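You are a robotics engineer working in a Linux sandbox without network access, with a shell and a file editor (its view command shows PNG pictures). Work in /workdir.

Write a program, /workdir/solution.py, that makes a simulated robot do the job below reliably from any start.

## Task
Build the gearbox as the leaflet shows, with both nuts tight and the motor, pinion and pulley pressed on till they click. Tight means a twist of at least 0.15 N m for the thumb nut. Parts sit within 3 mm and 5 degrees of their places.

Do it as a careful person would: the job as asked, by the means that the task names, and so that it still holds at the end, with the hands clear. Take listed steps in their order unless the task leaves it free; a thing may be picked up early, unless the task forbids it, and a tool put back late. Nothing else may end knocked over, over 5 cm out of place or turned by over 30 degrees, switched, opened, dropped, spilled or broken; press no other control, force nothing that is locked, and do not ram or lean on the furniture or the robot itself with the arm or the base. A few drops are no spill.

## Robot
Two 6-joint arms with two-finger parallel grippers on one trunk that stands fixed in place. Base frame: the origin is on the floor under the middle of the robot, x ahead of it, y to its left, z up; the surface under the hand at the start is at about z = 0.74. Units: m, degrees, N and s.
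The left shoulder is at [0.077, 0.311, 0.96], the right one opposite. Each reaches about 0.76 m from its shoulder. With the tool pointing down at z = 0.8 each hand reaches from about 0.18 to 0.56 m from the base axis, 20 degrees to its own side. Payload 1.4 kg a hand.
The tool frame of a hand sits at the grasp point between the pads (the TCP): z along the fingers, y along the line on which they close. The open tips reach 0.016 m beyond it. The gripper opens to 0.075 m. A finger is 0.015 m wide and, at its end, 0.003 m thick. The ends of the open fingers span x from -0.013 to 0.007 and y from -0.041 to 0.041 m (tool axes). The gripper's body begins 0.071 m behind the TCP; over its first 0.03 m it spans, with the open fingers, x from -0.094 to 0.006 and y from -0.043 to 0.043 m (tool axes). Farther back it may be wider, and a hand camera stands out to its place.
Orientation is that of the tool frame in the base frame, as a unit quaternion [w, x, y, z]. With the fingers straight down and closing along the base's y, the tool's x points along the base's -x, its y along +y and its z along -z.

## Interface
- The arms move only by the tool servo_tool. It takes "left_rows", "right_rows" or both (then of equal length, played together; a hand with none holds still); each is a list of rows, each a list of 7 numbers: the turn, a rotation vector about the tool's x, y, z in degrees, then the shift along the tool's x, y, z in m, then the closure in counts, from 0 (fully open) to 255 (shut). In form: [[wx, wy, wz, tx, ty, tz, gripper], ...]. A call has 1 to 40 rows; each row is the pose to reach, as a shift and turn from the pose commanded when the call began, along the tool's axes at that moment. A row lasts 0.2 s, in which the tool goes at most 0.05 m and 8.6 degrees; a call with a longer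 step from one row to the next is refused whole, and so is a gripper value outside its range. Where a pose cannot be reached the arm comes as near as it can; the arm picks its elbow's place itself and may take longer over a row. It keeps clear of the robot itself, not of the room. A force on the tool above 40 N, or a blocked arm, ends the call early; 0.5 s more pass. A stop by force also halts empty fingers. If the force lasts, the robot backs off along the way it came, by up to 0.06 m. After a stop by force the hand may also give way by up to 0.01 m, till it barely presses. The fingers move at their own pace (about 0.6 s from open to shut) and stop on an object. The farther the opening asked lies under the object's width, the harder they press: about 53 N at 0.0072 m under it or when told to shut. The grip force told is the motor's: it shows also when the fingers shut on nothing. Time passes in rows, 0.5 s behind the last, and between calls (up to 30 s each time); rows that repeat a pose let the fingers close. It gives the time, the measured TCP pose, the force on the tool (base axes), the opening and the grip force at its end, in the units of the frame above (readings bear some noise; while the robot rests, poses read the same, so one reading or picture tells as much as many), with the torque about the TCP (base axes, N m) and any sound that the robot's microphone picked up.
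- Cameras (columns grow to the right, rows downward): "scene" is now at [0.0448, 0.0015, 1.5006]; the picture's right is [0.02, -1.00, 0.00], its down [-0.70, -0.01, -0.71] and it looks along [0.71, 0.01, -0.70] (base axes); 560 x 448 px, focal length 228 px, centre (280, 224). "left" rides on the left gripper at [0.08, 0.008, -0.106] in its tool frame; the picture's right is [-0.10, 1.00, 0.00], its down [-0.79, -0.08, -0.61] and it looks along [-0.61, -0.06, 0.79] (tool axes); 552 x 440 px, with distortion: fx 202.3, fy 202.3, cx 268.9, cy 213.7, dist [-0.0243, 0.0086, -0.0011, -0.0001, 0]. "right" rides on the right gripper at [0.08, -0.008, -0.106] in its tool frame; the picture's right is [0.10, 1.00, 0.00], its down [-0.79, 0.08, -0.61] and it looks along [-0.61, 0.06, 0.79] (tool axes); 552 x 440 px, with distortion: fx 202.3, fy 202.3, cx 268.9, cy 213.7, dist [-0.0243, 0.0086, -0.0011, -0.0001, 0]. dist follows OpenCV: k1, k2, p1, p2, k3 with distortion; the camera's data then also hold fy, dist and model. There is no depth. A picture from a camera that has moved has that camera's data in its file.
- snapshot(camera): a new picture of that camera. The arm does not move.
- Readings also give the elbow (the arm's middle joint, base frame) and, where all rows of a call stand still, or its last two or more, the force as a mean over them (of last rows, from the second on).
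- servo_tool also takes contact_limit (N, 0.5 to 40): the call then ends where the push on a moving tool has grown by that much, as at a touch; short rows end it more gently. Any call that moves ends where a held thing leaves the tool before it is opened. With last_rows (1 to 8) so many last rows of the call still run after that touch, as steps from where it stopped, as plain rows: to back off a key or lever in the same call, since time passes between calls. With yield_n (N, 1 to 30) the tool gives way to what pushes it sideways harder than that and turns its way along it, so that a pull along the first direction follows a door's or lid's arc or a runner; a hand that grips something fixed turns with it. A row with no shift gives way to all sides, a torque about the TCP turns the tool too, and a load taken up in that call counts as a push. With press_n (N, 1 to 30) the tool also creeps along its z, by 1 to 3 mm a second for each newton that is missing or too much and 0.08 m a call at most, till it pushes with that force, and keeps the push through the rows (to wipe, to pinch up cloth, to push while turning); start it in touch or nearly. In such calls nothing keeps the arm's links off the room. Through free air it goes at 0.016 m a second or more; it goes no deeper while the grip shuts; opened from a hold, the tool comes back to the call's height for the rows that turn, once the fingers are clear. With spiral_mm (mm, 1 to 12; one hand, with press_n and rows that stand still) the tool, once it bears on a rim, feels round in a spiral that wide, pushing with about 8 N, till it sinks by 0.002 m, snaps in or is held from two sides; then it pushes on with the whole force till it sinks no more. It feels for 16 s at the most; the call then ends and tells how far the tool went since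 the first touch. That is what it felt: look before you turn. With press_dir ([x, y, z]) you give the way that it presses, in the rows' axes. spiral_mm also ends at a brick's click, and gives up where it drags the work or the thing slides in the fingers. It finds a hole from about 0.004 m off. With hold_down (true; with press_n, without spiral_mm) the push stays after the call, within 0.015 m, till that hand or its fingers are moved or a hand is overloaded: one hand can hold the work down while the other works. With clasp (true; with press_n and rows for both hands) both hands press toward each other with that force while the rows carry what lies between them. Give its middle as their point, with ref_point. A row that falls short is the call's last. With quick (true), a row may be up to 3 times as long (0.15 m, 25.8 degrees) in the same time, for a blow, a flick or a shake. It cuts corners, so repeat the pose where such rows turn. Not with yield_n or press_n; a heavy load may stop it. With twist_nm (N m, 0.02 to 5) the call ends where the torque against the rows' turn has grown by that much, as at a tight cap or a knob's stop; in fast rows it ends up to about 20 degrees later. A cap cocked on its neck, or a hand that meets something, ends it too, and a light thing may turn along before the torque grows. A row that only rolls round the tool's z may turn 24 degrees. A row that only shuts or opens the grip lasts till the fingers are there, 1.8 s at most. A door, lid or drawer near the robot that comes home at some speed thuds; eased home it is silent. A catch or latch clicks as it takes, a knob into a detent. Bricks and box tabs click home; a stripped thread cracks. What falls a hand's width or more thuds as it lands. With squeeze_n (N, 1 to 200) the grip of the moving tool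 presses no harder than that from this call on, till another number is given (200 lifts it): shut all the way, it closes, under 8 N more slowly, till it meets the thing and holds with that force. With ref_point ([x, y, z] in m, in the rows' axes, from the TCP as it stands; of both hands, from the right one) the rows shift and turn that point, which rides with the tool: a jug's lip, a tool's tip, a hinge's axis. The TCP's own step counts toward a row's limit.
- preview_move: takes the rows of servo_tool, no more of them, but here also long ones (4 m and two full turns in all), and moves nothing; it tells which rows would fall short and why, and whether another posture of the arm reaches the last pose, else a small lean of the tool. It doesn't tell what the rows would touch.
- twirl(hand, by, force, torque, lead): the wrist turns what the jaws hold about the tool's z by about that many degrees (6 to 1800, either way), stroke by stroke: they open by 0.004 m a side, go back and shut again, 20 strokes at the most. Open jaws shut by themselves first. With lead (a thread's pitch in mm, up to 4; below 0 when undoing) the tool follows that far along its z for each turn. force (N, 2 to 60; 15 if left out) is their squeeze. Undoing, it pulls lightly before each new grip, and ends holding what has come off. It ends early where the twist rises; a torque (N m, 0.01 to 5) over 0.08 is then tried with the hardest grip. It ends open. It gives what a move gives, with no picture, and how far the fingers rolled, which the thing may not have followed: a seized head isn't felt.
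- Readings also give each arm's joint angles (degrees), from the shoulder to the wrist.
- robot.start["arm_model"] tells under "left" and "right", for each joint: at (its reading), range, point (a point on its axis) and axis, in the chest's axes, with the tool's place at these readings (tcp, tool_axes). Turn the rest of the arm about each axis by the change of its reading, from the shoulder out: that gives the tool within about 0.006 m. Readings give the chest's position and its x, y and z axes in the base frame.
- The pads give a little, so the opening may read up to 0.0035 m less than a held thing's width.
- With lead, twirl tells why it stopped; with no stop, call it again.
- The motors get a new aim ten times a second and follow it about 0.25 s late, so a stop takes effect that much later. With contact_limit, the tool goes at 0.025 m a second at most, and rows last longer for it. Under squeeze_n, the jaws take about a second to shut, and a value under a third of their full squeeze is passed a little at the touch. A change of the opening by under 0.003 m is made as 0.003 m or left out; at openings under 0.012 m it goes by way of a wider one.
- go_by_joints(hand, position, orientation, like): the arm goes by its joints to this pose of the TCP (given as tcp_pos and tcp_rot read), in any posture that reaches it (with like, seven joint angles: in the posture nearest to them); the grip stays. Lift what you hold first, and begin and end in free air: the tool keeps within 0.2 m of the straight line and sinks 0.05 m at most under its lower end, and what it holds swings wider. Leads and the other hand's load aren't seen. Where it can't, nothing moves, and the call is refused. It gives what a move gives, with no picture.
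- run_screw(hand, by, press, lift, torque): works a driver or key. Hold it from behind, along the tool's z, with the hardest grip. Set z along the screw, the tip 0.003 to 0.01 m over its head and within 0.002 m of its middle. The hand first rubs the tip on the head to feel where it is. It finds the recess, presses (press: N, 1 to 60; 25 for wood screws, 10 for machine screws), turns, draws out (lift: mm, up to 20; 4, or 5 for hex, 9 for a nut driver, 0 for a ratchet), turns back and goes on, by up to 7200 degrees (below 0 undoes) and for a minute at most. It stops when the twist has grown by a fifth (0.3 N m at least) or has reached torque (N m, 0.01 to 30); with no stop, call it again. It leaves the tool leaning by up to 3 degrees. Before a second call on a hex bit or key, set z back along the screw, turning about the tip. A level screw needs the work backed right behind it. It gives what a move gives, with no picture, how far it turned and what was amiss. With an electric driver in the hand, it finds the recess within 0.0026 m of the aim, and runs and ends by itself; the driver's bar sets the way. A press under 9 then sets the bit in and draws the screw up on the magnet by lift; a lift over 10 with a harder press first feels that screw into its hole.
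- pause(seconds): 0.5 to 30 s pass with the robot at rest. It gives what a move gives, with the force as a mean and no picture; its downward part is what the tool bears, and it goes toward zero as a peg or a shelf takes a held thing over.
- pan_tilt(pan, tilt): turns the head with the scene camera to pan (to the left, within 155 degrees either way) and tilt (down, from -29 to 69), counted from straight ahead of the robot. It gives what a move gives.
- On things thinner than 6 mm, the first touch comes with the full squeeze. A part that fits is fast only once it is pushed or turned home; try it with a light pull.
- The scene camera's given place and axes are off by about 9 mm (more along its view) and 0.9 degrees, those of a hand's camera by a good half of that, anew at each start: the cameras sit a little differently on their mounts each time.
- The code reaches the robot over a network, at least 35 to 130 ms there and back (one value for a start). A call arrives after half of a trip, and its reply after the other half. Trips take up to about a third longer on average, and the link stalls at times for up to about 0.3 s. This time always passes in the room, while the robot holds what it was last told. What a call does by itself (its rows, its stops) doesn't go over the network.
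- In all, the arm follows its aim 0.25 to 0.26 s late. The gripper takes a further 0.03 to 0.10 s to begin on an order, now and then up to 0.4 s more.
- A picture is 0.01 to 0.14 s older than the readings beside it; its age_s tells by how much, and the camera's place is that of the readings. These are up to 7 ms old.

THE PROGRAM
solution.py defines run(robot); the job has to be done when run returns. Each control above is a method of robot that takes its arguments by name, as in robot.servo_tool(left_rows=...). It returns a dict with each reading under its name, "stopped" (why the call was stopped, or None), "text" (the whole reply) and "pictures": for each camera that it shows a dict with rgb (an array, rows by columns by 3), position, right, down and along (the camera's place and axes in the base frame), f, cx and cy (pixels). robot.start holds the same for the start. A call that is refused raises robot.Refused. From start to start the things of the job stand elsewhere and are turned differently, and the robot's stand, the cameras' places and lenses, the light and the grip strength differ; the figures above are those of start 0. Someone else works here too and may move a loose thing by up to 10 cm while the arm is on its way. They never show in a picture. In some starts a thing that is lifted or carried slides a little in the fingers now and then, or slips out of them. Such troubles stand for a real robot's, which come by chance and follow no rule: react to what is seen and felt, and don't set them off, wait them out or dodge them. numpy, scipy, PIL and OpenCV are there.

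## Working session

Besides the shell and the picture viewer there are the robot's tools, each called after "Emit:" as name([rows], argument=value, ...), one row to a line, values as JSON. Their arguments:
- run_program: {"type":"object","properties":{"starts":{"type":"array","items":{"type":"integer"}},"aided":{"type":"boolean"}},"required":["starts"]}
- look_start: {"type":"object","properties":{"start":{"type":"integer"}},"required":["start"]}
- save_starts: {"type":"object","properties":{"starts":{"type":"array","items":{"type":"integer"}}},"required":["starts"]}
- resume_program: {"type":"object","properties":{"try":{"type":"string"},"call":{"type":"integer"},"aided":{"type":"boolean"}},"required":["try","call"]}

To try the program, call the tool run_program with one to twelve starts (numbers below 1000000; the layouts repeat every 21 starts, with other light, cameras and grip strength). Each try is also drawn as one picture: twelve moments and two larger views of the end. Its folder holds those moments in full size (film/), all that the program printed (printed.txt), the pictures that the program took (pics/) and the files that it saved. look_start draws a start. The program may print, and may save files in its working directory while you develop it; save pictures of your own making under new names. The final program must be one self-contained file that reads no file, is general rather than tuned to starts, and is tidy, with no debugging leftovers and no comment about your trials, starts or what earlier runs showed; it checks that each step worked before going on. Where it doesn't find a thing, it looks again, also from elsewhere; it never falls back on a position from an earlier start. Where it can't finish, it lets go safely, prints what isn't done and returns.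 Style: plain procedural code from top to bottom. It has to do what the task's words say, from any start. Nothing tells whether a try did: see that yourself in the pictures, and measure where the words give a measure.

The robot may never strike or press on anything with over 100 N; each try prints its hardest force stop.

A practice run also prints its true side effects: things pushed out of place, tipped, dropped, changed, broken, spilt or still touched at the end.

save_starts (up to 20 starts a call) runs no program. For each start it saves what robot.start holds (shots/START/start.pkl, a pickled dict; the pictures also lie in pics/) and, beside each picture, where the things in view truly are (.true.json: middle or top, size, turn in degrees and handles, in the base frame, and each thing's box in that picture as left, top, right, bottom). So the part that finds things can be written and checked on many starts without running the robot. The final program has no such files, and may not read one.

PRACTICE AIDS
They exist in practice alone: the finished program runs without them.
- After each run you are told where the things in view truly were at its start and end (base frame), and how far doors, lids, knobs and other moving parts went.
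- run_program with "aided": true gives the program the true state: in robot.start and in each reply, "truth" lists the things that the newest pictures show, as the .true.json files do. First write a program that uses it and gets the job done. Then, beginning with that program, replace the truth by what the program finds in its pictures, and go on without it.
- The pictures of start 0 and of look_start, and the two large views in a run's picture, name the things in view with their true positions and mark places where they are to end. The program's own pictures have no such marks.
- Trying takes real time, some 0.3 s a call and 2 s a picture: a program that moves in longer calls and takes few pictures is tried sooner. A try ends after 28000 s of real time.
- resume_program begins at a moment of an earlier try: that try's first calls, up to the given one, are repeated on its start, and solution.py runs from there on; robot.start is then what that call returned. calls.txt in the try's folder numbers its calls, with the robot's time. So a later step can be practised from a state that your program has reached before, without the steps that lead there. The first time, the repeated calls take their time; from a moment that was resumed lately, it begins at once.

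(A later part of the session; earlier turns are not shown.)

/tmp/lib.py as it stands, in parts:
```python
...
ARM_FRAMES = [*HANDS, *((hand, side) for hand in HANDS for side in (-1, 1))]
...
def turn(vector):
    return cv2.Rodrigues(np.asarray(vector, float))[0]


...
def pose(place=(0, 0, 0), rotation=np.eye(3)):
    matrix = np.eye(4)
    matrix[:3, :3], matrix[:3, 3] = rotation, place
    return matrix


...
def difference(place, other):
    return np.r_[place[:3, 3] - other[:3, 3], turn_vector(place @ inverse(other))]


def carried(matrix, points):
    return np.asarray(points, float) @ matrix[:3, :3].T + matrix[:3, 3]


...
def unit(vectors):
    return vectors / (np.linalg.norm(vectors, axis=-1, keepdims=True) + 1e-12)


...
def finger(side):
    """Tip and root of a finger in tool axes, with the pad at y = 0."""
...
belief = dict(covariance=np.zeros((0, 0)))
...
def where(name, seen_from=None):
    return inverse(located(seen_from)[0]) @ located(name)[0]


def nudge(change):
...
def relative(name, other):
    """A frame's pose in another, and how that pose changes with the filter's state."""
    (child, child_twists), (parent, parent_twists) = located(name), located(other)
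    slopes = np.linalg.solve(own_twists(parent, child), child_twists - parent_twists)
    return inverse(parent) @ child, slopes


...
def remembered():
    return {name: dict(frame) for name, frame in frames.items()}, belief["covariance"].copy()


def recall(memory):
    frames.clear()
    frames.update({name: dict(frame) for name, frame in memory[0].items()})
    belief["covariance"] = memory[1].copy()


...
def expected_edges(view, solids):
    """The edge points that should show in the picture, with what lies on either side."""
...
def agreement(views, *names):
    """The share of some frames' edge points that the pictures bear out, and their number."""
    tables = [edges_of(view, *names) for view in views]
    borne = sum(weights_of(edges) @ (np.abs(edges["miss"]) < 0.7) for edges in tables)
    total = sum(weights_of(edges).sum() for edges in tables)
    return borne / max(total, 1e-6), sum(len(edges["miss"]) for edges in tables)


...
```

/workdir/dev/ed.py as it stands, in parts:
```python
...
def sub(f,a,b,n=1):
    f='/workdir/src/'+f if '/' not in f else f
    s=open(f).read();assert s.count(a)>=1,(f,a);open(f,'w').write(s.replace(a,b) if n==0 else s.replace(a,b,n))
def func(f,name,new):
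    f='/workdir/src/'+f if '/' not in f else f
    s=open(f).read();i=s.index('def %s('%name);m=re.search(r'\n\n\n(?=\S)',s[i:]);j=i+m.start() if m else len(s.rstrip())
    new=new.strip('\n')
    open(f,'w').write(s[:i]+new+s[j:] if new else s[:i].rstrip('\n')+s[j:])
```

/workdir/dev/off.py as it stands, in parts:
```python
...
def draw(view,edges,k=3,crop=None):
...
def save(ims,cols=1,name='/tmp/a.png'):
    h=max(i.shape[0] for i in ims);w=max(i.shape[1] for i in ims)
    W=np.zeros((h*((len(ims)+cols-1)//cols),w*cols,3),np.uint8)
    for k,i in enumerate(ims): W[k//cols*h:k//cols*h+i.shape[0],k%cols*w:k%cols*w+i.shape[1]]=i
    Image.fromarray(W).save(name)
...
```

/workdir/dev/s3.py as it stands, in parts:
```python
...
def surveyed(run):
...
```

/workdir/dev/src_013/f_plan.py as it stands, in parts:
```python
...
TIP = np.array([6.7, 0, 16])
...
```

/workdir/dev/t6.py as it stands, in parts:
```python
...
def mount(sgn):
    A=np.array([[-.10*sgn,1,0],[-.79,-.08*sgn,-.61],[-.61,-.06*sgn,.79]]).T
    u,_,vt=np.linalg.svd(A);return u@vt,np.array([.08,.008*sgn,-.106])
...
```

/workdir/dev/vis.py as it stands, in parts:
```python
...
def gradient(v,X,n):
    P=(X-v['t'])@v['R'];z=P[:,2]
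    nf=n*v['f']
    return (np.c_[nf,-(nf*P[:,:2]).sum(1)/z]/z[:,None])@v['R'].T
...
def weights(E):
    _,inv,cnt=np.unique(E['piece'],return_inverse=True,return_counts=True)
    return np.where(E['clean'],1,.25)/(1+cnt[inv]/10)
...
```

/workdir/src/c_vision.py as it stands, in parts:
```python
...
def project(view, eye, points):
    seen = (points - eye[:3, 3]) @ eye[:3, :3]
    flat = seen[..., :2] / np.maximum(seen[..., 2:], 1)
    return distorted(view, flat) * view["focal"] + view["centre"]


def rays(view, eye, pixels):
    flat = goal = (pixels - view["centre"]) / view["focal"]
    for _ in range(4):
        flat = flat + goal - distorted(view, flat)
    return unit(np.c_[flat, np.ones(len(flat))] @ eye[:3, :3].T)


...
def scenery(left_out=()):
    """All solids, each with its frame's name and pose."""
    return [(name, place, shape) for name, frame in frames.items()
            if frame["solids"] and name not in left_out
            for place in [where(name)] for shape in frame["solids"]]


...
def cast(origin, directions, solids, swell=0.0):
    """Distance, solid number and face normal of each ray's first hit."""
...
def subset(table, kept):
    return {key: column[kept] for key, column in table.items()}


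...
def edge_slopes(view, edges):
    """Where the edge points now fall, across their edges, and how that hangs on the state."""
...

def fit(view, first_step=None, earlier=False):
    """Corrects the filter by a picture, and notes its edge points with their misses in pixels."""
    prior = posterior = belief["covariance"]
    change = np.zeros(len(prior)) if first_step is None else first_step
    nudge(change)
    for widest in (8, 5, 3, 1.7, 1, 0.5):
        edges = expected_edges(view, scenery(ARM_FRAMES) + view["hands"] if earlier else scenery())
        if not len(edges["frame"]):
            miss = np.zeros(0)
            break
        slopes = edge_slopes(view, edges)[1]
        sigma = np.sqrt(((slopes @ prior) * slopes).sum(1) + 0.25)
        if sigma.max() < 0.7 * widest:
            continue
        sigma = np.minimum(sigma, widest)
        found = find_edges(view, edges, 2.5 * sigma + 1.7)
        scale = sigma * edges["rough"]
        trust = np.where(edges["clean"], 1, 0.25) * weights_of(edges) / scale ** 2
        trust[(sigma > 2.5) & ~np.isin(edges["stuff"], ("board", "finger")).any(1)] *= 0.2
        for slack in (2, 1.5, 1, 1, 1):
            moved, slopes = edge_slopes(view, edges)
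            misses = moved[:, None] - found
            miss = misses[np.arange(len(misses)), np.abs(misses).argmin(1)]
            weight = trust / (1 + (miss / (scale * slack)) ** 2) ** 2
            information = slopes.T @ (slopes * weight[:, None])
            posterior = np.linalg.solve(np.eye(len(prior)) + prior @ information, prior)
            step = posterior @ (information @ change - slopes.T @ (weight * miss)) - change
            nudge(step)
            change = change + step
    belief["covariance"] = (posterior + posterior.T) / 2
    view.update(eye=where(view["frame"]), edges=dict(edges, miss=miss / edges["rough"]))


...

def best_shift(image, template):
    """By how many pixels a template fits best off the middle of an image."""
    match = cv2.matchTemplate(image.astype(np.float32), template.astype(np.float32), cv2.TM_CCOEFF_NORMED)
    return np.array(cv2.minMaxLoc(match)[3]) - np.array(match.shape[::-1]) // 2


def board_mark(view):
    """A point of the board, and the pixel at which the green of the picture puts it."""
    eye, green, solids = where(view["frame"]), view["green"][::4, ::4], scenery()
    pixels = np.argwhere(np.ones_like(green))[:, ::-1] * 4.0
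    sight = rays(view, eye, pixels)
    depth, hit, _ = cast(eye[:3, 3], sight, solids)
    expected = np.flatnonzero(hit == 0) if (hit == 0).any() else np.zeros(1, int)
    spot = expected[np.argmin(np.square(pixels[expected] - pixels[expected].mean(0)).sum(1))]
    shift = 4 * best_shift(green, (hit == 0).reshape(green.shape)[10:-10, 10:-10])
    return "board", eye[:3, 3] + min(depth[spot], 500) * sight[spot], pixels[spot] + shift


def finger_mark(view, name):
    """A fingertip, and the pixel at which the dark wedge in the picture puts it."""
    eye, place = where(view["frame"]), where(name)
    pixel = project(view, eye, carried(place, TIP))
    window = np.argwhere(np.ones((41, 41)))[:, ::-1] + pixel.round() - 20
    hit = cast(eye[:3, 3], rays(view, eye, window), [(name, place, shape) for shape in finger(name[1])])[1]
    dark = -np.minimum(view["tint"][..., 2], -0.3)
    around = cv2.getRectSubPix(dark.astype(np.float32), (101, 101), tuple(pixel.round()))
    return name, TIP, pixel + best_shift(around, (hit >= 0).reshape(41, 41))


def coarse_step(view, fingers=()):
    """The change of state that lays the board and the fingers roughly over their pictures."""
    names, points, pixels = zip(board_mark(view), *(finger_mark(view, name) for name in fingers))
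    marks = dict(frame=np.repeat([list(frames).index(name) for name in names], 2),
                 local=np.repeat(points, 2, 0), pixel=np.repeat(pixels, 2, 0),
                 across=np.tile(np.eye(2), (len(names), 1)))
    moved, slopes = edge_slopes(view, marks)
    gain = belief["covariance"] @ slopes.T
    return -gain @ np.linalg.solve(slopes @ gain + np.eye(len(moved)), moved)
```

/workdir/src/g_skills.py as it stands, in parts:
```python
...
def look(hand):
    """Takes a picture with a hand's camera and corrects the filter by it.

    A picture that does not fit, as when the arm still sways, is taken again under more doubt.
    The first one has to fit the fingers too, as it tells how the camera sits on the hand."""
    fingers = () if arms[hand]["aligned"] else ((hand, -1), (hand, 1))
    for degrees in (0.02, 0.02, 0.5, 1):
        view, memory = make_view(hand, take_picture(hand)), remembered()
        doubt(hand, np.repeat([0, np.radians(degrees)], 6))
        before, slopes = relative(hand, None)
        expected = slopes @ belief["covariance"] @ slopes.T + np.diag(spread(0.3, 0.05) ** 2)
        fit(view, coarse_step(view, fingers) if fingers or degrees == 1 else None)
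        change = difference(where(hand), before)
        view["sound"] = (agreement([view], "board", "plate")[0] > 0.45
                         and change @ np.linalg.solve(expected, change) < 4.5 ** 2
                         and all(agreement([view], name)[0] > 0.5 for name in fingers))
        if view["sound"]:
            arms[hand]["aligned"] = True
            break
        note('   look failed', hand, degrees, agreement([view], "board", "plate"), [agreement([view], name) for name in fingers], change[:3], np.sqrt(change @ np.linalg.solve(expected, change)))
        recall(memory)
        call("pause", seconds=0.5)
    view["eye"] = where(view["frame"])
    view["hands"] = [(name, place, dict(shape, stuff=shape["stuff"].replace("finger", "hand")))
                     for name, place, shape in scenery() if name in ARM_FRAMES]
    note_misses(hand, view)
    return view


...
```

```bash
cd /workdir; cat dev/s3.py dev/s14.py dev/off.py dev/ed.py; cat dev/x7.py | head -80
```

```text
# survey test on the first pictures of run 012
import os;os.environ['SRC']='a-i'
from off import *
import off
def surveyed(run):
    L=read_log(run)
    class R:
        class Refused(Exception):pass
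        start=L[0][2];i=0
        def __getattr__(s,n):
            def f(**k):
                if n=='pause': return L[R.i][2]
                if n=='snapshot':
                    j=R.i
                    while j+1<len(L) and L[j+1][0] in('snapshot','pause'): j+=1
                    while L[j][0]!='snapshot': j-=1
                    return dict(L[j][2],pictures={k['camera']:picture(run,j,L)})
                R.i+=1
                while L[R.i][0]!=n: R.i+=1
                return L[R.i][2]
            return f
    frames.clear();arms.clear();belief['covariance']=np.zeros((0,0))
    set_up(R());views=[]
    for lookout in LOOKOUTS[:2]:
        for h in HANDS:
            call('servo_tool');views+=sound_looks(h)
    return views
if __name__=='__main__':
  for k in eval(sys.argv[1]):
    run='012_start%d'%k;views=surveyed(run);out=[];t=time.time()
    for n in SEARCH_ORDER:
        s,p=seek(views,n,ground(n),(0,) if len(sys.argv)<3 else RESTS[n])[0];put_in_mind(n,p)
        ts=[TRUE[m] for m in TRUE if m==n or ('nut' in n and 'nut' in m) or ('sleeve' in n and 'sleeve' in m)]
        e=min(np.linalg.norm(p[:3,3]-t) for t in ts)
        out.append('%s %.2f/%.0f%s'%(n[:3],s,e,' h%.0f'%heading_of(p) if n in('motor','bridge') else '')+(' T%d'%tipping_of(p) if tipping_of(p)>1 else ''))
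    print(k,len(views),' '.join(out),'%.0fs'%(time.time()-t))
from s3 import *
ims=[];of=off.fit
def f(v,*a,**k):
    of(v,*a,**k)
    if 'scene' not in v['frame']:
        s=agreement([v],'board','plate')[0];print(run,v['frame'],'%.2f'%s)
        if s<.6 and not got: ims.append(draw(v,v['edges'],2));got.append(1)
off.fit=f
for run in('012_start6','012_start7','012_start9','013_start12'): got=[];surveyed(run)
save(ims,2)
# offline helpers
import sys,pickle,glob,json,time,os
from PIL import Image
def load_src(names='abc'):
    src=''.join(open(f).read() for f in sorted(glob.glob('/workdir/src/[%s]_*.py'%names)))
    open('/tmp/lib.py','w').write(src)
    exec(compile(src,'/tmp/lib.py','exec'),globals())
def note(*a): pass
def note_misses(*a): pass
load_src(os.environ.get('SRC','a-g'))
np.set_printoptions(precision=2,suppress=True,linewidth=200)
TRUE={'blue gear':(-85,245,0),'white gear':(-3,245,0),'yellow gear':(79,245,0),'motor':(-95,165,0),'pinion':(-35,165,8),'long spacer':(25,165,0),'short spacer':(85,165,0),'bridge':(100,2.5,10),
 'first nut':(-95,-170,0),'second nut':(-35,-170,0),'first sleeve':(25,-170,0),'second sleeve':(85,-170,0),'red gear':(-85,-245,0),'pulley':(10,-245,0)}
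def draw(view,edges,k=3,crop=None):
    im=cv2.resize((np.clip(view['light'],0,1)**(1/2.2)*255).astype(np.uint8),None,fx=k,fy=k,interpolation=cv2.INTER_CUBIC)
    eye=where(view['frame']);pl=[where(n) for n in frames]
    X=np.array([carried(pl[f],l) for f,l in zip(edges['frame'],edges['local'])]).reshape(-1,3)
    for p,r in zip(project(view,eye,X),edges.get('miss',np.zeros(len(X)))):
        col=(0,255,255) if abs(r)<.4 else (255,255,0) if abs(r)<1 else (255,0,0)
        cv2.circle(im,tuple(np.round(((p+.5)*k-.5)*16).astype(int)),12,col,-1,cv2.LINE_AA,4)
    if 'scene' not in view['frame']: im=im[::-1,::-1]
    if crop: im=im[crop[1]*k:crop[3]*k,crop[0]*k:crop[2]*k]
    return im
def save(ims,cols=1,name='/tmp/a.png'):
    h=max(i.shape[0] for i in ims);w=max(i.shape[1] for i in ims)
    W=np.zeros((h*((len(ims)+cols-1)//cols),w*cols,3),np.uint8)
    for k,i in enumerate(ims): W[k//cols*h:k//cols*h+i.shape[0],k%cols*w:k%cols*w+i.shape[1]]=i
    Image.fromarray(W).save(name)
def true_world(start):
    frames.clear();arms.clear();belief['covariance']=np.zeros((0,0))
    frames['board']=dict(parent=None,local=pose(),solids=board())
    set_frame('base',None,pose((-550,-25,-765)),spread(5,(.2,.2,.5)))
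    set_frame('plate',None,pose((-5,2.5,0)),spread((1,1,0),(0,0,.3)),plate())
    for h in HANDS:set_up_hand(h,start)
    for n,s in part_shapes().items(): set_frame(n,None,pose(TRUE[n]),spread((1,1,0),(0,0,1 if n in('bridge','motor') else 0)),s)
def read_log(run):
    L=[];f=open(glob.glob(f'/workdir/runs/{run}/log.pkl')[0],'rb')
    while True:
        try:L.append(pickle.load(f))
        except EOFError:return L
def picture(run,i,L):
    n,k,r,_=L[i];c=k['camera'];fs=sorted(glob.glob(f'/workdir/runs/{run}/pics/*_{c}.png'))
    fs=[f for f in fs if not os.path.basename(f).startswith('000')]
    j=sum(1 for x in L[1:i] if c in x[2].get('pictures',{}))
    return dict(r['pictures'][c],rgb=np.array(Image.open(fs[j]).convert('RGB')))
def views_of(run): return pickle.load(open(glob.glob(f'/workdir/runs/{run}/views.pkl')[0],'rb'))
def stage(d,parts=True):
    "flat world with the poses of a dumped look"
    frames.clear();belief['covariance']=np.zeros((0,0))
    sol={'board':board(),'plate':plate(),**SHAPES}
    for h in HANDS:
        sol[h+' palm']=palm(SIDE[h])
        for s in(-1,1): sol[h,s]=finger(s)
    for n,T in d['poses'].items():
        if n in HANDS: n=n+' palm'
        if n in SHAPES and not parts: continue
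        frames[n]=dict(parent=None,local=T,solids=sol.get(n,[]))
    v=make_view(d['hand'],dict(d['pic'],rgb=np.array(Image.open(d['file']).convert('RGB'))));v['eye']=d['eye']
    return v
def stage2(d,parts=()):
    "flat world with the poses of a dumped look (surveys.pkl)"
    frames.clear();belief['covariance']=np.zeros((0,0))
    sol={'board':board(),'plate':plate(),**SHAPES}
    for h in HANDS:
        sol[h+' palm']=palm(SIDE[h])
        for s in(-1,1): sol[h,s]=finger(s)
    for n,T in d['poses'].items():
        if n in HANDS: n=n+' palm'
        if n in SHAPES and n not in parts: continue
        frames[n]=dict(parent=None,local=T,solids=sol.get(n,[]))
    v=make_view(d['hand'],d['pic']);v['eye']=d['eye']
    v['hands']=[x for x in scenery() if x[2]['stuff'] in('hand','finger','lens')]
    for h in HANDS: frames.pop(h+' palm')
    return v
import re
def sub(f,a,b,n=1):
    f='/workdir/src/'+f if '/' not in f else f
    s=open(f).read();assert s.count(a)>=1,(f,a);open(f,'w').write(s.replace(a,b) if n==0 else s.replace(a,b,n))
def func(f,name,new):
    f='/workdir/src/'+f if '/' not in f else f
    s=open(f).read();i=s.index('def %s('%name);m=re.search(r'\n\n\n(?=\S)',s[i:]);j=i+m.start() if m else len(s.rstrip())
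    new=new.strip('\n')
    open(f,'w').write(s[:i]+new+s[j:] if new else s[:i].rstrip('\n')+s[j:])
_run=run
def run(robot):
    k=which_start(robot);robot=_Spy(robot);note('start',k)
    try: _run(robot)
    except Exception: note(_tb.format_exc());raise
    note(_W)
```

```bash
cd /workdir/dev; cat > s15.py <<'E'
# stress test of the first looks: prints board+plate agreement of every fit
from s3 import *
import s3
off.note=lambda *a:0
of=off.fit;got=[]
def f(v,*a,**k):
    of(v,*a,**k)
    if 'scene' not in v['frame']: got.append('%s%.2f'%(v['frame'][0],agreement([v],'board','plate')[0]))
off.fit=f
def stress(seed):
    rng=np.random.default_rng(seed)
    su=off.set_up_camera
    def f(camera,parent,mount,l):
        su(camera,parent,mount@pose(rng.normal(0,3,3)*(seed>0)*(l==1),turn(rng.normal(0,.012,3)*(seed>1))),l)
    off.set_up_camera=f;return su
bad=0
for run in sys.argv[1:]:
  out=[]
  for seed in (0,1,2):
    got.clear();su=stress(seed);views=surveyed(run);off.set_up_camera=su
    fing=min([agreement([v],(v['frame'][:-7],s))[0] for v in views for s in(-1,1)]+[1])
    b=sum(float(g[1:])<.62 for g in got);bad+=b
    out.append(' '.join(got)+' f%.2f'%fing+('*' if b else ' '))
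  print(run,' | '.join(out),flush=True)
print('bad',bad)
E
cat > p1.sh <<'E'
export OMP_NUM_THREADS=1
(python3 $1 012_start6 012_start7 012_start8 012_start9 012_start10 012_start11 012_start0 012_start1 012_start2 > /tmp/o1 2>&1 &
python3 $1 013_start12 013_start13 013_start14 013_start15 013_start16 013_start17 012_start3 012_start4 012_start5 > /tmp/o2 2>&1 ; wait); cat /tmp/o1 /tmp/o2
E
time sh p1.sh s15.py
```

```text
012_start6 l0.78 r0.83 l0.41 l0.41 l0.39 l0.75 r0.69 f0.83* | l0.79 r0.82 l0.41 l0.41 l0.36 l0.74 r0.71 f0.83* | l0.79 r0.82 l0.35 l0.35 l0.36 l0.74 r0.71 f0.72*
012_start7 l0.86 r0.78 l0.74 r0.34 r0.34 r0.69 f0.75* | l0.86 r0.41 r0.41 r0.42 r0.40 l0.75 r0.51 f0.75* | l0.85 r0.79 l0.73 r0.35 r0.35 r0.69 f0.75*
012_start8 l0.80 r0.80 l0.75 r0.75 f0.95  | l0.80 r0.81 l0.77 r0.75 f0.95  | l0.82 r0.81 l0.76 r0.74 f0.89 
012_start9 l0.83 r0.41 r0.41 r0.81 l0.73 r0.72 f0.92* | l0.83 r0.38 r0.38 r0.38 r0.38 l0.73 r0.25 r0.25 r0.26 r0.29 f0.94* | l0.82 r0.40 r0.40 r0.81 l0.32 l0.32 l0.74 r0.72 f0.86*
012_start10 l0.81 r0.73 l0.75 r0.60 f0.88* | l0.82 r0.73 l0.75 r0.59 f0.88* | l0.81 r0.73 l0.34 l0.34 l0.75 r0.59 f0.84*
012_start11 l0.84 r0.80 l0.79 r0.76 f0.79  | l0.85 r0.80 l0.79 r0.75 f0.79  | l0.84 r0.80 l0.78 r0.75 f0.93 
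012_start0 l0.81 r0.73 l0.79 r0.45 r0.45 r0.73 f0.88* | l0.80 r0.72 l0.80 r0.43 r0.43 r0.74 f0.88* | l0.80 r0.72 l0.38 l0.38 l0.80 r0.45 r0.45 r0.75 f0.84*
012_start1 l0.77 r0.76 l0.72 r0.74 f0.82  | l0.78 r0.76 l0.73 r0.75 f0.86  | l0.77 r0.76 l0.34 l0.34 l0.73 r0.76 f0.86*
012_start2 l0.78 r0.78 l0.72 r0.70 f0.68  | l0.78 r0.78 l0.72 r0.70 f0.76  | l0.77 l0.77 l0.78 l0.76 r0.79 l0.42 l0.42 l0.41 l0.41 r0.69 f1.00*
bad 51
013_start12 l0.53 r0.81 l0.55 r0.74 f0.76* | l0.74 r0.82 l0.69 r0.75 f0.80  | l0.71 r0.81 l0.69 r0.75 f0.77 
013_start13 l0.80 r0.78 l0.75 r0.69 f0.91  | l0.80 r0.78 l0.74 r0.69 f0.91  | l0.80 r0.78 l0.74 r0.69 f0.91 
013_start14 l0.82 r0.79 l0.78 r0.76 f0.87  | l0.81 r0.78 l0.77 r0.77 f0.87  | l0.81 r0.78 l0.38 l0.38 l0.75 r0.77 f0.88*
013_start15 l0.79 r0.80 l0.75 r0.72 f0.93  | l0.79 r0.79 l0.75 r0.71 f0.93  | l0.79 r0.79 l0.76 r0.72 f0.90 
013_start16 l0.79 r0.79 l0.75 r0.73 f0.81  | l0.80 r0.79 l0.74 r0.74 f0.81  | l0.79 r0.80 l0.74 r0.73 f0.86 
013_start17 l0.82 r0.72 l0.73 r0.76 f1.00  | l0.82 r0.72 l0.73 r0.75 f0.96  | l0.82 r0.71 r0.71 r0.72 r0.71 l0.75 r0.77 r0.77 r0.76 r0.78 f0.96 
012_start3 l0.83 r0.78 l0.75 r0.69 f0.81  | l0.82 r0.78 l0.74 r0.68 f0.81  | l0.82 r0.78 l0.76 r0.58 f0.81*
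012_start4 l0.82 r0.80 l0.75 r0.66 f0.86  | l0.82 r0.80 l0.76 r0.65 f0.86  | l0.82 r0.79 l0.75 r0.68 f0.86 
012_start5 l0.74 r0.82 l0.71 r0.73 f0.84  | l0.74 r0.82 l0.69 r0.72 f0.80  | l0.71 r0.82 l0.64 r0.73 f0.80 
bad 5
real	1m3.785s
user	1m54.559s
sys	0m0.658s
```

```bash
cd /workdir/dev; python3 - <<'E'
from ed import *
sub('c_vision.py','for widest in (8, 5, 3, 1.7, 1, 0.5):','for widest in (16, 9, 5, 3, 1.7, 1, 0.5):')
sub('c_vision.py','''        trust[(sigma > 2.5) & ~np.isin(edges["stuff"], ("board", "finger")).any(1)] *= 0.2
''','''        trust[(sigma > 2.5) & ~np.isin(edges["stuff"], ("board", "finger")).any(1)] *= 0.2
        trust[(sigma > 7) & (edges["solid"] > 0) & (edges["stuff"] != "finger").all(1)] *= 0.1
''')
E
time sh p1.sh s15.py
```

```text
012_start6 l0.79 r0.82 l0.41 l0.41 l0.75 r0.72 f0.83* | l0.79 r0.82 l0.41 l0.41 l0.75 r0.71 f0.83* | l0.79 r0.82 l0.34 l0.34 l0.75 r0.71 f0.83*
012_start7 l0.86 r0.79 l0.75 r0.34 r0.34 r0.69 f0.75* | l0.84 r0.81 l0.73 r0.39 r0.39 r0.68 f0.75* | l0.85 r0.79 l0.75 r0.35 r0.35 r0.68 f0.75*
012_start8 l0.80 r0.81 l0.76 r0.74 f0.95  | l0.81 r0.81 l0.77 r0.75 f0.95  | l0.82 r0.81 l0.76 r0.74 f0.84 
012_start9 l0.84 r0.41 r0.41 r0.81 l0.73 r0.73 f0.92* | l0.83 r0.41 r0.41 r0.81 l0.74 r0.72 f0.92* | l0.82 r0.80 l0.74 r0.72 f0.86 
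012_start10 l0.82 r0.73 l0.75 r0.60 f0.91* | l0.82 r0.73 l0.74 r0.59 f0.91* | l0.82 r0.73 l0.34 l0.34 l0.75 r0.59 f0.84*
012_start11 l0.85 r0.79 l0.79 r0.75 f0.71  | l0.85 r0.80 l0.79 r0.74 f0.79  | l0.85 r0.81 l0.77 r0.75 f0.87 
012_start0 l0.80 r0.71 l0.79 r0.45 f0.88* | l0.80 r0.71 l0.79 r0.46 f0.88* | l0.81 r0.70 l0.40 l0.40 l0.78 r0.46 f0.84*
012_start1 l0.77 r0.77 l0.73 r0.75 f0.86  | l0.77 r0.76 l0.72 r0.74 f0.86  | l0.77 r0.76 l0.33 l0.33 l0.72 r0.77 f0.82*
012_start2 l0.77 r0.77 l0.73 r0.70 f0.68  | l0.77 r0.79 l0.72 r0.70 f0.68  | l0.78 l0.78 l0.77 l0.78 r0.78 l0.27 l0.27 l0.29 l0.39 r0.69 f1.00*
bad 32
013_start12 l0.73 r0.81 l0.69 r0.74 f0.81  | l0.74 r0.81 l0.69 r0.75 f0.81  | l0.72 r0.81 l0.69 r0.75 f0.77 
013_start13 l0.80 r0.78 l0.74 r0.68 f0.92  | l0.79 r0.78 l0.75 r0.68 f0.92  | l0.80 r0.78 l0.75 r0.70 f0.91 
013_start14 l0.81 r0.79 l0.77 r0.76 f0.87  | l0.81 r0.78 l0.77 r0.77 f0.87  | l0.81 r0.78 l0.78 r0.76 f0.88 
013_start15 l0.79 r0.79 l0.75 r0.70 f0.93  | l0.79 r0.79 l0.74 r0.70 f0.91  | l0.79 r0.79 l0.75 r0.71 f0.90 
013_start16 l0.79 r0.79 l0.75 r0.74 f0.81  | l0.80 r0.78 l0.75 r0.74 f0.81  | l0.79 r0.79 l0.74 r0.74 f0.86 
013_start17 l0.81 r0.73 l0.73 r0.75 f1.00  | l0.81 r0.72 r0.72 r0.72 r0.72 l0.75 r0.77 r0.77 r0.77 r0.77 f1.00  | l0.82 r0.72 r0.72 r0.71 r0.71 l0.74 r0.78 r0.78 r0.77 r0.77 f0.96 
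012_start3 l0.83 r0.77 l0.75 r0.69 f0.81  | l0.82 r0.78 l0.74 r0.68 f0.81  | l0.82 r0.78 l0.75 r0.60 f0.81*
012_start4 l0.82 r0.80 l0.75 r0.66 f0.86  | l0.82 r0.81 l0.75 r0.65 f0.86  | l0.83 r0.80 l0.77 r0.66 f0.86 
012_start5 l0.65 r0.79 r0.79 r0.77 r0.65 l0.27 l0.27 l0.49 r0.67 f0.84* | l0.66 r0.81 r0.81 r0.61 l0.25 l0.25 l0.62 r0.70 f0.84* | l0.25 l0.25 l0.23 l0.57 r0.81 l0.23 l0.23 l0.32 l0.45 r0.69 f0.84*
bad 15
real	1m8.708s
user	2m10.958s
sys	0m0.600s
```

```bash
cd /workdir/dev; python3 - <<'E'
from ed import *
sub('c_vision.py','for widest in (16, 9, 5, 3, 1.7, 1, 0.5):','for widest in (8, 5, 3, 1.7, 1, 0.5):')
sub('c_vision.py','''        trust[(sigma > 7) & (edges["solid"] > 0) & (edges["stuff"] != "finger").all(1)] *= 0.1
''','')
func('c_vision.py','best_shift','')
func('c_vision.py','board_mark','''
def board_marks(view, blur):
    """Points of the board's outline, and the pixels at which the picture's blurred green puts them."""
    eye, green, solids = where(view["frame"]), view["green"][::4, ::4], scenery()
    pixels = np.argwhere(np.ones_like(green))[:, ::-1] * 4.0
    sight = rays(view, eye, pixels)
    _, hit, normal = cast(eye[:3, 3], sight, solids)
    free = np.array([name not in ARM_FRAMES for name, _, _ in solids] + [True])[hit]
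    layers = np.dstack([free.reshape(green.shape), green, ((hit == 0) & (normal[:, 2] > 0.7)).reshape(green.shape)])
    layers = cv2.GaussianBlur((layers & layers[..., :1]).astype(float), (0, 0), blur / 4)
    shown, expected = np.moveaxis(layers[..., 1:] / (layers[..., :1] + 1e-6), 2, 0)
    slope = np.c_[np.gradient(expected, 4, axis=1).ravel(), np.gradient(expected, 4, axis=0).ravel()]
    steep = np.linalg.norm(slope, axis=1) + 1e-9
    marks = dict(frame=np.zeros(len(pixels), int), across=unit(slope), weight=steep ** 2 * blur / 20,
                 local=eye[:3, 3] - sight * eye[2, 3] / sight[:, 2:],
                 pixel=pixels + slope * ((expected - shown).ravel() / steep ** 2)[:, None])
    return subset(marks, free & (steep > 0.1 / blur) & (sight[:, 2] < -0.1))
''')
func('c_vision.py','finger_mark','''
def finger_marks(view, name):
    """A fingertip, and the pixel at which the dark wedge in the picture puts it."""
    eye, place = where(view["frame"]), where(name)
    pixel = project(view, eye, carried(place, TIP))
    window = np.argwhere(np.ones((41, 41)))[:, ::-1] + pixel.round() - 20
    hit = cast(eye[:3, 3], rays(view, eye, window), [(name, place, shape) for shape in finger(name[1])])[1]
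    dark = -np.minimum(view["tint"][..., 2], -0.3).astype(np.float32)
    match = cv2.matchTemplate(cv2.getRectSubPix(dark, (101, 101), tuple(pixel.round())),
                              np.float32(hit >= 0).reshape(41, 41), cv2.TM_CCOEFF_NORMED)
    return dict(frame=np.full(2, list(frames).index(name)), across=np.eye(2), weight=np.ones(2),
                local=np.array([TIP] * 2), pixel=np.array([pixel + cv2.minMaxLoc(match)[3] - 30] * 2))
''')
func('c_vision.py','coarse_step','''
def coarse_step(view, fingers=()):
    """The change of state that lays the board and the fingers roughly over their pictures."""
    memory, change = remembered(), np.zeros(len(belief["covariance"]))
    tips = [finger_marks(view, name) for name in fingers]
    for blur in (24, 24, 16, 16, 10, 10, 6):
        tables = [board_marks(view, blur), *tips]
        marks = {key: np.concatenate([table[key] for table in tables]) for key in tables[0]}
        moved, slopes = edge_slopes(view, marks)
        change = corrected(change, slopes, moved, marks["weight"])[0]
    recall(memory)
    return change
''')
sub('c_vision.py','''def fit(view, first_step=None, earlier=False):''','''def corrected(change, slopes, misses, weights):
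    """One more round of a correction that has changed the state so far. Returns the whole change
    and the covariance after it."""
    prior, information = belief["covariance"], slopes.T @ (slopes * weights[:, None])
    posterior = np.linalg.solve(np.eye(len(prior)) + prior @ information, prior)
    whole = posterior @ (information @ change - slopes.T @ (weights * misses))
    nudge(whole - change)
    return whole, posterior


def fit(view, first_step=None, earlier=False):''')
sub('c_vision.py','''            weight = trust / (1 + (miss / (scale * slack)) ** 2) ** 2
            information = slopes.T @ (slopes * weight[:, None])
            posterior = np.linalg.solve(np.eye(len(prior)) + prior @ information, prior)
            step = posterior @ (information @ change - slopes.T @ (weight * miss)) - change
            nudge(step)
            change = change + step
''','''            weights = trust / (1 + (miss / (scale * slack)) ** 2) ** 2
            change, posterior = corrected(change, slopes, miss, weights)
''')
sub('f_plan.py','''        fit(view, coarse_step(view, fingers) if fingers or degrees == 1 else None)
''','''        unsure = np.trace(expected[3:, 3:]) > np.radians(1) ** 2
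        fit(view, coarse_step(view, fingers) if fingers or unsure else None)
''')
E
time sh p1.sh s15.py
```

```text
012_start6 l0.79 r0.82 l0.43 l0.43 l0.37 l0.75 r0.69 f0.83* | l0.79 r0.82 l0.41 l0.41 l0.35 l0.75 r0.71 f0.83* | l0.79 r0.82 l0.34 l0.34 l0.36 l0.75 r0.71 f0.65*
012_start7 l0.84 r0.79 l0.73 r0.33 r0.33 r0.69 f0.75* | l0.84 r0.80 l0.74 r0.32 r0.32 r0.68 f0.75* | l0.85 r0.78 l0.74 r0.34 r0.34 r0.67 f0.75*
012_start8 l0.80 r0.81 l0.77 r0.75 f0.95  | l0.81 r0.81 l0.77 r0.74 f0.95  | l0.81 r0.81 l0.76 r0.74 f0.89 
012_start9 l0.84 r0.81 l0.73 r0.73 f0.94  | l0.83 r0.81 l0.73 r0.72 f0.92  | l0.82 r0.80 l0.74 r0.73 f0.86 
012_start10 l0.81 r0.72 l0.75 r0.59 f0.91* | l0.81 r0.74 l0.74 r0.59 f0.91* | l0.82 r0.73 l0.32 l0.32 l0.76 r0.60 f0.87*
012_start11 l0.84 r0.81 l0.79 r0.76 f0.79  | l0.85 r0.80 l0.78 r0.74 f0.79  | l0.84 r0.80 l0.77 r0.75 f0.93 
012_start0 l0.81 r0.71 l0.80 r0.40 r0.40 r0.72 f0.88* | l0.80 r0.72 l0.80 r0.44 r0.44 r0.72 f0.88* | l0.81 r0.72 l0.41 l0.41 l0.80 r0.45 f0.84*
012_start1 l0.78 r0.76 l0.73 r0.75 f0.82  | l0.77 r0.77 l0.73 r0.75 f0.86  | l0.77 r0.75 l0.33 l0.33 l0.72 r0.76 f0.86*
012_start2 l0.78 r0.77 l0.73 r0.70 f0.68  | l0.78 r0.79 l0.72 r0.69 f0.68  | l0.77 l0.77 l0.77 l0.78 r0.79 l0.73 r0.69 f0.76 
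bad 29
013_start12 l0.73 r0.81 l0.69 r0.74 f0.81  | l0.73 r0.81 l0.69 r0.75 f0.81  | l0.71 r0.81 l0.69 r0.74 f0.77 
013_start13 l0.81 r0.78 l0.75 r0.68 f0.91  | l0.80 r0.78 l0.74 r0.69 f0.92  | l0.80 r0.78 l0.74 r0.71 f0.91 
013_start14 l0.81 r0.79 l0.78 r0.77 f0.87  | l0.82 r0.78 l0.78 r0.77 f0.87  | l0.81 r0.78 l0.38 l0.38 l0.76 r0.77 f0.88*
013_start15 l0.79 r0.79 l0.74 r0.68 f0.93  | l0.79 r0.79 l0.74 r0.69 f0.93  | l0.78 r0.81 l0.75 r0.69 f0.90 
013_start16 l0.79 r0.79 l0.75 r0.73 f0.81  | l0.80 r0.78 l0.74 r0.74 f0.81  | l0.80 r0.80 l0.74 r0.72 f0.86 
013_start17 l0.81 r0.37 r0.37 r0.29 r0.29 l0.75 r0.77 f1.00* | l0.82 r0.26 r0.26 r0.30 r0.24 l0.75 r0.78 f1.00* | l0.81 r0.26 r0.26 r0.28 r0.25 l0.75 r0.79 r0.79 r0.77 r0.77 f0.96*
012_start3 l0.82 r0.78 l0.75 r0.68 f0.81  | l0.81 r0.79 l0.75 r0.68 f0.81  | l0.82 r0.78 l0.76 r0.61 f0.81*
012_start4 l0.82 r0.80 l0.75 r0.65 f0.86  | l0.82 r0.80 l0.76 r0.65 f0.86  | l0.82 r0.79 l0.76 r0.66 f0.86 
012_start5 l0.74 r0.81 l0.70 r0.73 f0.80  | l0.73 r0.82 l0.69 r0.71 f0.80  | l0.73 r0.82 l0.64 r0.76 f0.80 
bad 15Traceback (most recent call last):
  File "<stdin>", line 70, in <module>
  File "/workdir/dev/ed.py", line 4, in sub
    s=open(f).read();assert s.count(a)>=1,(f,a);open(f,'w').write(s.replace(a,b) if n==0 else s.replace(a,b,n))
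                            ^^^^^^^^^^^^^
AssertionError: ('/workdir/src/f_plan.py', '        fit(view, coarse_step(view, fingers) if fingers or degrees == 1 else None)\n')

real	1m13.199s
user	2m17.318s
sys	0m0.547s
```

```bash
cd /workdir/dev; python3 - <<'E'
from ed import *
sub('g_skills.py','''        fit(view, coarse_step(view, fingers) if fingers or degrees == 1 else None)
''','''        unsure = np.trace(expected[3:, 3:]) > np.radians(1) ** 2
        fit(view, coarse_step(view, fingers) if fingers or unsure else None)
''')
E
time sh p1.sh s15.py
```

```text
012_start6 l0.79 r0.82 l0.43 l0.43 l0.75 r0.70 f0.83* | l0.79 r0.82 l0.41 l0.41 l0.74 r0.70 f0.83* | l0.79 r0.82 l0.34 l0.34 l0.75 r0.70 f0.65*
012_start7 l0.84 r0.79 l0.73 r0.33 r0.33 r0.68 f0.75* | l0.84 r0.80 l0.74 r0.32 r0.32 r0.69 f0.75* | l0.85 r0.78 l0.74 r0.34 r0.34 r0.68 f0.75*
012_start8 l0.80 r0.81 l0.77 r0.75 f0.95  | l0.81 r0.81 l0.77 r0.74 f0.95  | l0.81 r0.81 l0.76 r0.74 f0.89 
012_start9 l0.84 r0.81 l0.73 r0.73 f0.94  | l0.83 r0.81 l0.73 r0.72 f0.92  | l0.82 r0.80 l0.74 r0.73 f0.86 
012_start10 l0.81 r0.72 l0.75 r0.59 f0.91* | l0.81 r0.74 l0.74 r0.59 f0.91* | l0.82 r0.73 l0.32 l0.32 l0.75 r0.59 f0.87*
012_start11 l0.84 r0.81 l0.79 r0.76 f0.79  | l0.85 r0.80 l0.78 r0.74 f0.79  | l0.84 r0.80 l0.77 r0.75 f0.93 
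012_start0 l0.81 r0.71 l0.80 r0.40 r0.40 r0.72 f0.88* | l0.80 r0.72 l0.80 r0.44 r0.44 r0.73 f0.88* | l0.81 r0.72 l0.41 l0.41 l0.78 r0.45 f0.84*
012_start1 l0.78 r0.76 l0.73 r0.75 f0.82  | l0.77 r0.77 l0.73 r0.75 f0.86  | l0.77 r0.75 l0.33 l0.33 l0.72 r0.75 f0.86*
012_start2 l0.78 r0.77 l0.73 r0.70 f0.68  | l0.78 r0.79 l0.72 r0.69 f0.68  | l0.77 l0.77 l0.77 l0.78 r0.79 l0.73 r0.69 f0.76 
bad 26
013_start12 l0.73 r0.81 l0.69 r0.74 f0.81  | l0.73 r0.81 l0.69 r0.75 f0.81  | l0.71 r0.81 l0.69 r0.74 f0.77 
013_start13 l0.81 r0.78 l0.75 r0.68 f0.91  | l0.80 r0.78 l0.74 r0.69 f0.92  | l0.80 r0.78 l0.74 r0.71 f0.91 
013_start14 l0.81 r0.79 l0.78 r0.77 f0.87  | l0.82 r0.78 l0.78 r0.77 f0.87  | l0.81 r0.78 l0.38 l0.38 l0.75 r0.78 f0.88*
013_start15 l0.79 r0.79 l0.74 r0.68 f0.93  | l0.79 r0.79 l0.74 r0.69 f0.93  | l0.78 r0.81 l0.75 r0.69 f0.90 
013_start16 l0.79 r0.79 l0.75 r0.73 f0.81  | l0.80 r0.78 l0.74 r0.74 f0.81  | l0.80 r0.80 l0.74 r0.72 f0.86 
013_start17 l0.81 r0.37 r0.37 r0.29 r0.29 l0.75 r0.77 f1.00* | l0.82 r0.26 r0.26 r0.30 r0.24 l0.75 r0.78 f1.00* | l0.81 r0.26 r0.26 r0.28 r0.25 l0.75 r0.79 r0.79 r0.77 r0.77 f0.96*
012_start3 l0.82 r0.78 l0.75 r0.68 f0.81  | l0.81 r0.79 l0.75 r0.68 f0.81  | l0.82 r0.78 l0.76 r0.61 f0.81*
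012_start4 l0.82 r0.80 l0.75 r0.65 f0.86  | l0.82 r0.80 l0.76 r0.65 f0.86  | l0.82 r0.79 l0.76 r0.66 f0.86 
012_start5 l0.74 r0.81 l0.70 r0.73 f0.80  | l0.73 r0.82 l0.69 r0.71 f0.80  | l0.73 r0.82 l0.64 r0.76 f0.80 
bad 15
real	1m13.690s
user	2m19.136s
sys	0m0.631s
```

```bash
cd /workdir/dev; cat > s16.py <<'E'
from s3 import *
off.note=lambda *a:0
of=off.fit;ims=[]
def f(v,st=None,**k):
    if 'scene' in v['frame']: return of(v,st,**k)
    b,sl=relative(v['frame'],None);C=sl@belief['covariance']@sl.T;s=np.sqrt(np.diag(C))
    if st is not None:
        m=remembered();nudge(st);c=difference(where(v['frame']),b)
        e=expected_edges(v,scenery());im=draw(v,e,2);recall(m)
    else: c=np.zeros(6);im=draw(v,expected_edges(v,scenery()),2)
    of(v,st,**k);d=difference(where(v['frame']),b);a=agreement([v],'board','plate')[0]
    g=lambda x:np.r_[x[:3],np.degrees(x[3:])].round(1)
    print(run,v['frame'][0],'%.2f'%a,'sig',g(s),'coarse',g(c),'fit',g(d))
    if a<.6 and not got: ims.append(im);got.append(1)
off.fit=f
for run in('012_start6','012_start7','012_start0','013_start17'): got=[];surveyed(run)
save(ims,2)
E
python3 s16.py
```

```text
012_start6 l 0.79 sig [9.3 6.7 9.5 1.7 1.5 2.4] coarse [-17.7  -6.5   7.6  -2.7  -1.3  -2.7] fit [ -8.8  -8.8 -11.3  -1.8  -2.1  -2.3]
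012_start6 r 0.82 sig [7.2 5.9 6.5 1.2 1.2 0.8] coarse [ 9.  -2.  -2.9  0.1  0.5  0.7] fit [10.7 -3.4  0.7 -0.5  1.3  0.7]
012_start6 l 0.43 sig [1.5 2.  2.4 0.3 0.4 0.3] coarse [0. 0. 0. 0. 0. 0.] fit [-2.3  2.  -1.2  0.2  0.4 -0.1]
012_start6 l 0.43 sig [1.5 2.  2.4 0.3 0.4 0.3] coarse [0. 0. 0. 0. 0. 0.] fit [-2.3  2.  -1.2  0.2  0.4 -0.1]
012_start6 l 0.75 sig [3.1 4.4 4.8 0.6 1.  0.7] coarse [-1.9 -3.5 -0.8 -0.3  0.2 -0.3] fit [-2.6 -2.5 -2.6 -0.5  0.2 -0.4]
012_start6 r 0.71 sig [1.5 1.8 2.2 0.3 0.4 0.3] coarse [0. 0. 0. 0. 0. 0.] fit [ 2.6 -3.   0.2  0.1 -0.1 -0.1]
012_start7 l 0.84 sig [9.1 6.2 9.4 1.5 1.4 1. ] coarse [ 2.8  2.6  1.6  0.2  1.3 -0.3] fit [ 2.4  0.9 -2.1  1.5  0.4 -0.5]
012_start7 r 0.79 sig [8.9 6.2 9.8 1.7 1.4 2.3] coarse [-18.9  -1.8   8.6   1.9   0.4   0.5] fit [-23.4   5.2   3.4   0.5  -1.1  -0.2]
012_start7 l 0.73 sig [1.4 1.9 2.2 0.3 0.4 0.3] coarse [0. 0. 0. 0. 0. 0.] fit [ 0.1  2.  -0.4  0.1  0.3  0.2]
012_start7 r 0.33 sig [1.8 1.8 2.3 0.3 0.4 0.3] coarse [0. 0. 0. 0. 0. 0.] fit [ 0.1  1.9  0.6  0.2 -0.3  0.3]
012_start7 r 0.33 sig [1.8 1.8 2.3 0.3 0.4 0.3] coarse [0. 0. 0. 0. 0. 0.] fit [ 0.1  1.9  0.6  0.2 -0.3  0.3]
012_start7 r 0.68 sig [3.2 4.3 4.9 0.7 0.9 0.7] coarse [ 1.9  2.8  6.5  0.8 -1.4  0.1] fit [ 3.4  0.9  4.7  1.1 -1.3  0.4]
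012_start0 l 0.81 sig [9.4 6.9 9.8 1.7 1.6 2.4] coarse [-13.9  -1.6  13.3  -2.3  -0.6  -0.7] fit [-10.5  -3.5   7.   -1.7  -0.8  -0.2]
012_start0 r 0.71 sig [9.  6.  9.7 1.5 1.4 1.1] coarse [  1.1 -12.6   4.9  -1.3   1.4  -0. ] fit [  7.7 -13.6   5.1  -2.3   2.5  -0.2]
012_start0 l 0.80 sig [1.5 2.  2.3 0.3 0.4 0.3] coarse [0. 0. 0. 0. 0. 0.] fit [-1.1 -1.1 -2.6 -0.2  0.   0.1]
012_start0 r 0.40 sig [1.5 1.7 2.2 0.3 0.4 0.3] coarse [0. 0. 0. 0. 0. 0.] fit [ 0.2 -2.9 -0.  -0.4  0.2 -0.1]
012_start0 r 0.40 sig [1.5 1.7 2.2 0.3 0.4 0.3] coarse [0. 0. 0. 0. 0. 0.] fit [ 0.2 -2.9 -0.  -0.4  0.2 -0.1]
012_start0 r 0.72 sig [3.3 4.  4.6 0.7 0.9 0.7] coarse [-1.5 -3.8  5.  -0.6  0.1  0. ] fit [-3.6 -2.1  7.7 -0.8  0.7 -0.4]
013_start17 l 0.81 sig [9.3 6.8 9.8 1.7 1.6 2.3] coarse [ 0.6  2.9  8.1  0.5  1.3 -1.6] fit [ 3.2  5.4  4.5  0.9  1.5 -1.4]
013_start17 r 0.37 sig [ 8.9  6.4 10.   1.6  1.5  1.1] coarse [-7.9 -3.3 10.1  2.7  0.1  1.4] fit [  9.8 -10.3 -13.4   1.    1.2   0.9]
013_start17 r 0.37 sig [ 8.9  6.4 10.   1.6  1.5  1.1] coarse [-7.9 -3.3 10.1  2.7  0.1  1.4] fit [  9.8 -10.3 -13.4   1.    1.2   0.9]
013_start17 r 0.29 sig [ 9.3  6.9 10.4  1.7  1.7  1.3] coarse [-7.9 -5.7 10.7  3.   0.1  1.5] fit [ 4.7 -0.3 -2.8 -0.2  1.1  0.3]
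013_start17 r 0.29 sig [10.4  8.3 11.4  2.   2.2  1.8] coarse [-8.1 -8.9 11.2  3.3  0.1  1.8] fit [-2.  -4.7 -0.5  0.6  0.9  2.1]
013_start17 l 0.75 sig [1.5 2.2 2.4 0.3 0.4 0.3] coarse [0. 0. 0. 0. 0. 0.] fit [-0.8  0.4 -1.1 -0.2  0.2 -0. ]
013_start17 r 0.77 sig [ 9.4  7.9 13.6  1.6  1.6  1.1] coarse [ 3.6 -1.8 -9.2 -0.1  0.6  0.8] fit [  6.5   4.  -16.6  -1.9   0.2  -0.1]
```

```bash
cd /workdir/dev; cat > s17.py <<'E'
from s3 import *
ims=[];of=off.fit
def f(v,*a,**k):
    of(v,*a,**k)
    if 'scene' not in v['frame'] and len(got)<2:
        got.append(1);im=draw(v,v['edges'],1).copy();g=v['green'][::-1,::-1]
        ims.append(im);ims.append(np.dstack([g*255]*3).astype(np.uint8))
off.fit=f
for run in('012_start6','013_start17'): got=[];surveyed(run)
save(ims,4)
E
python3 s17.py
```

```text
(no output)
```

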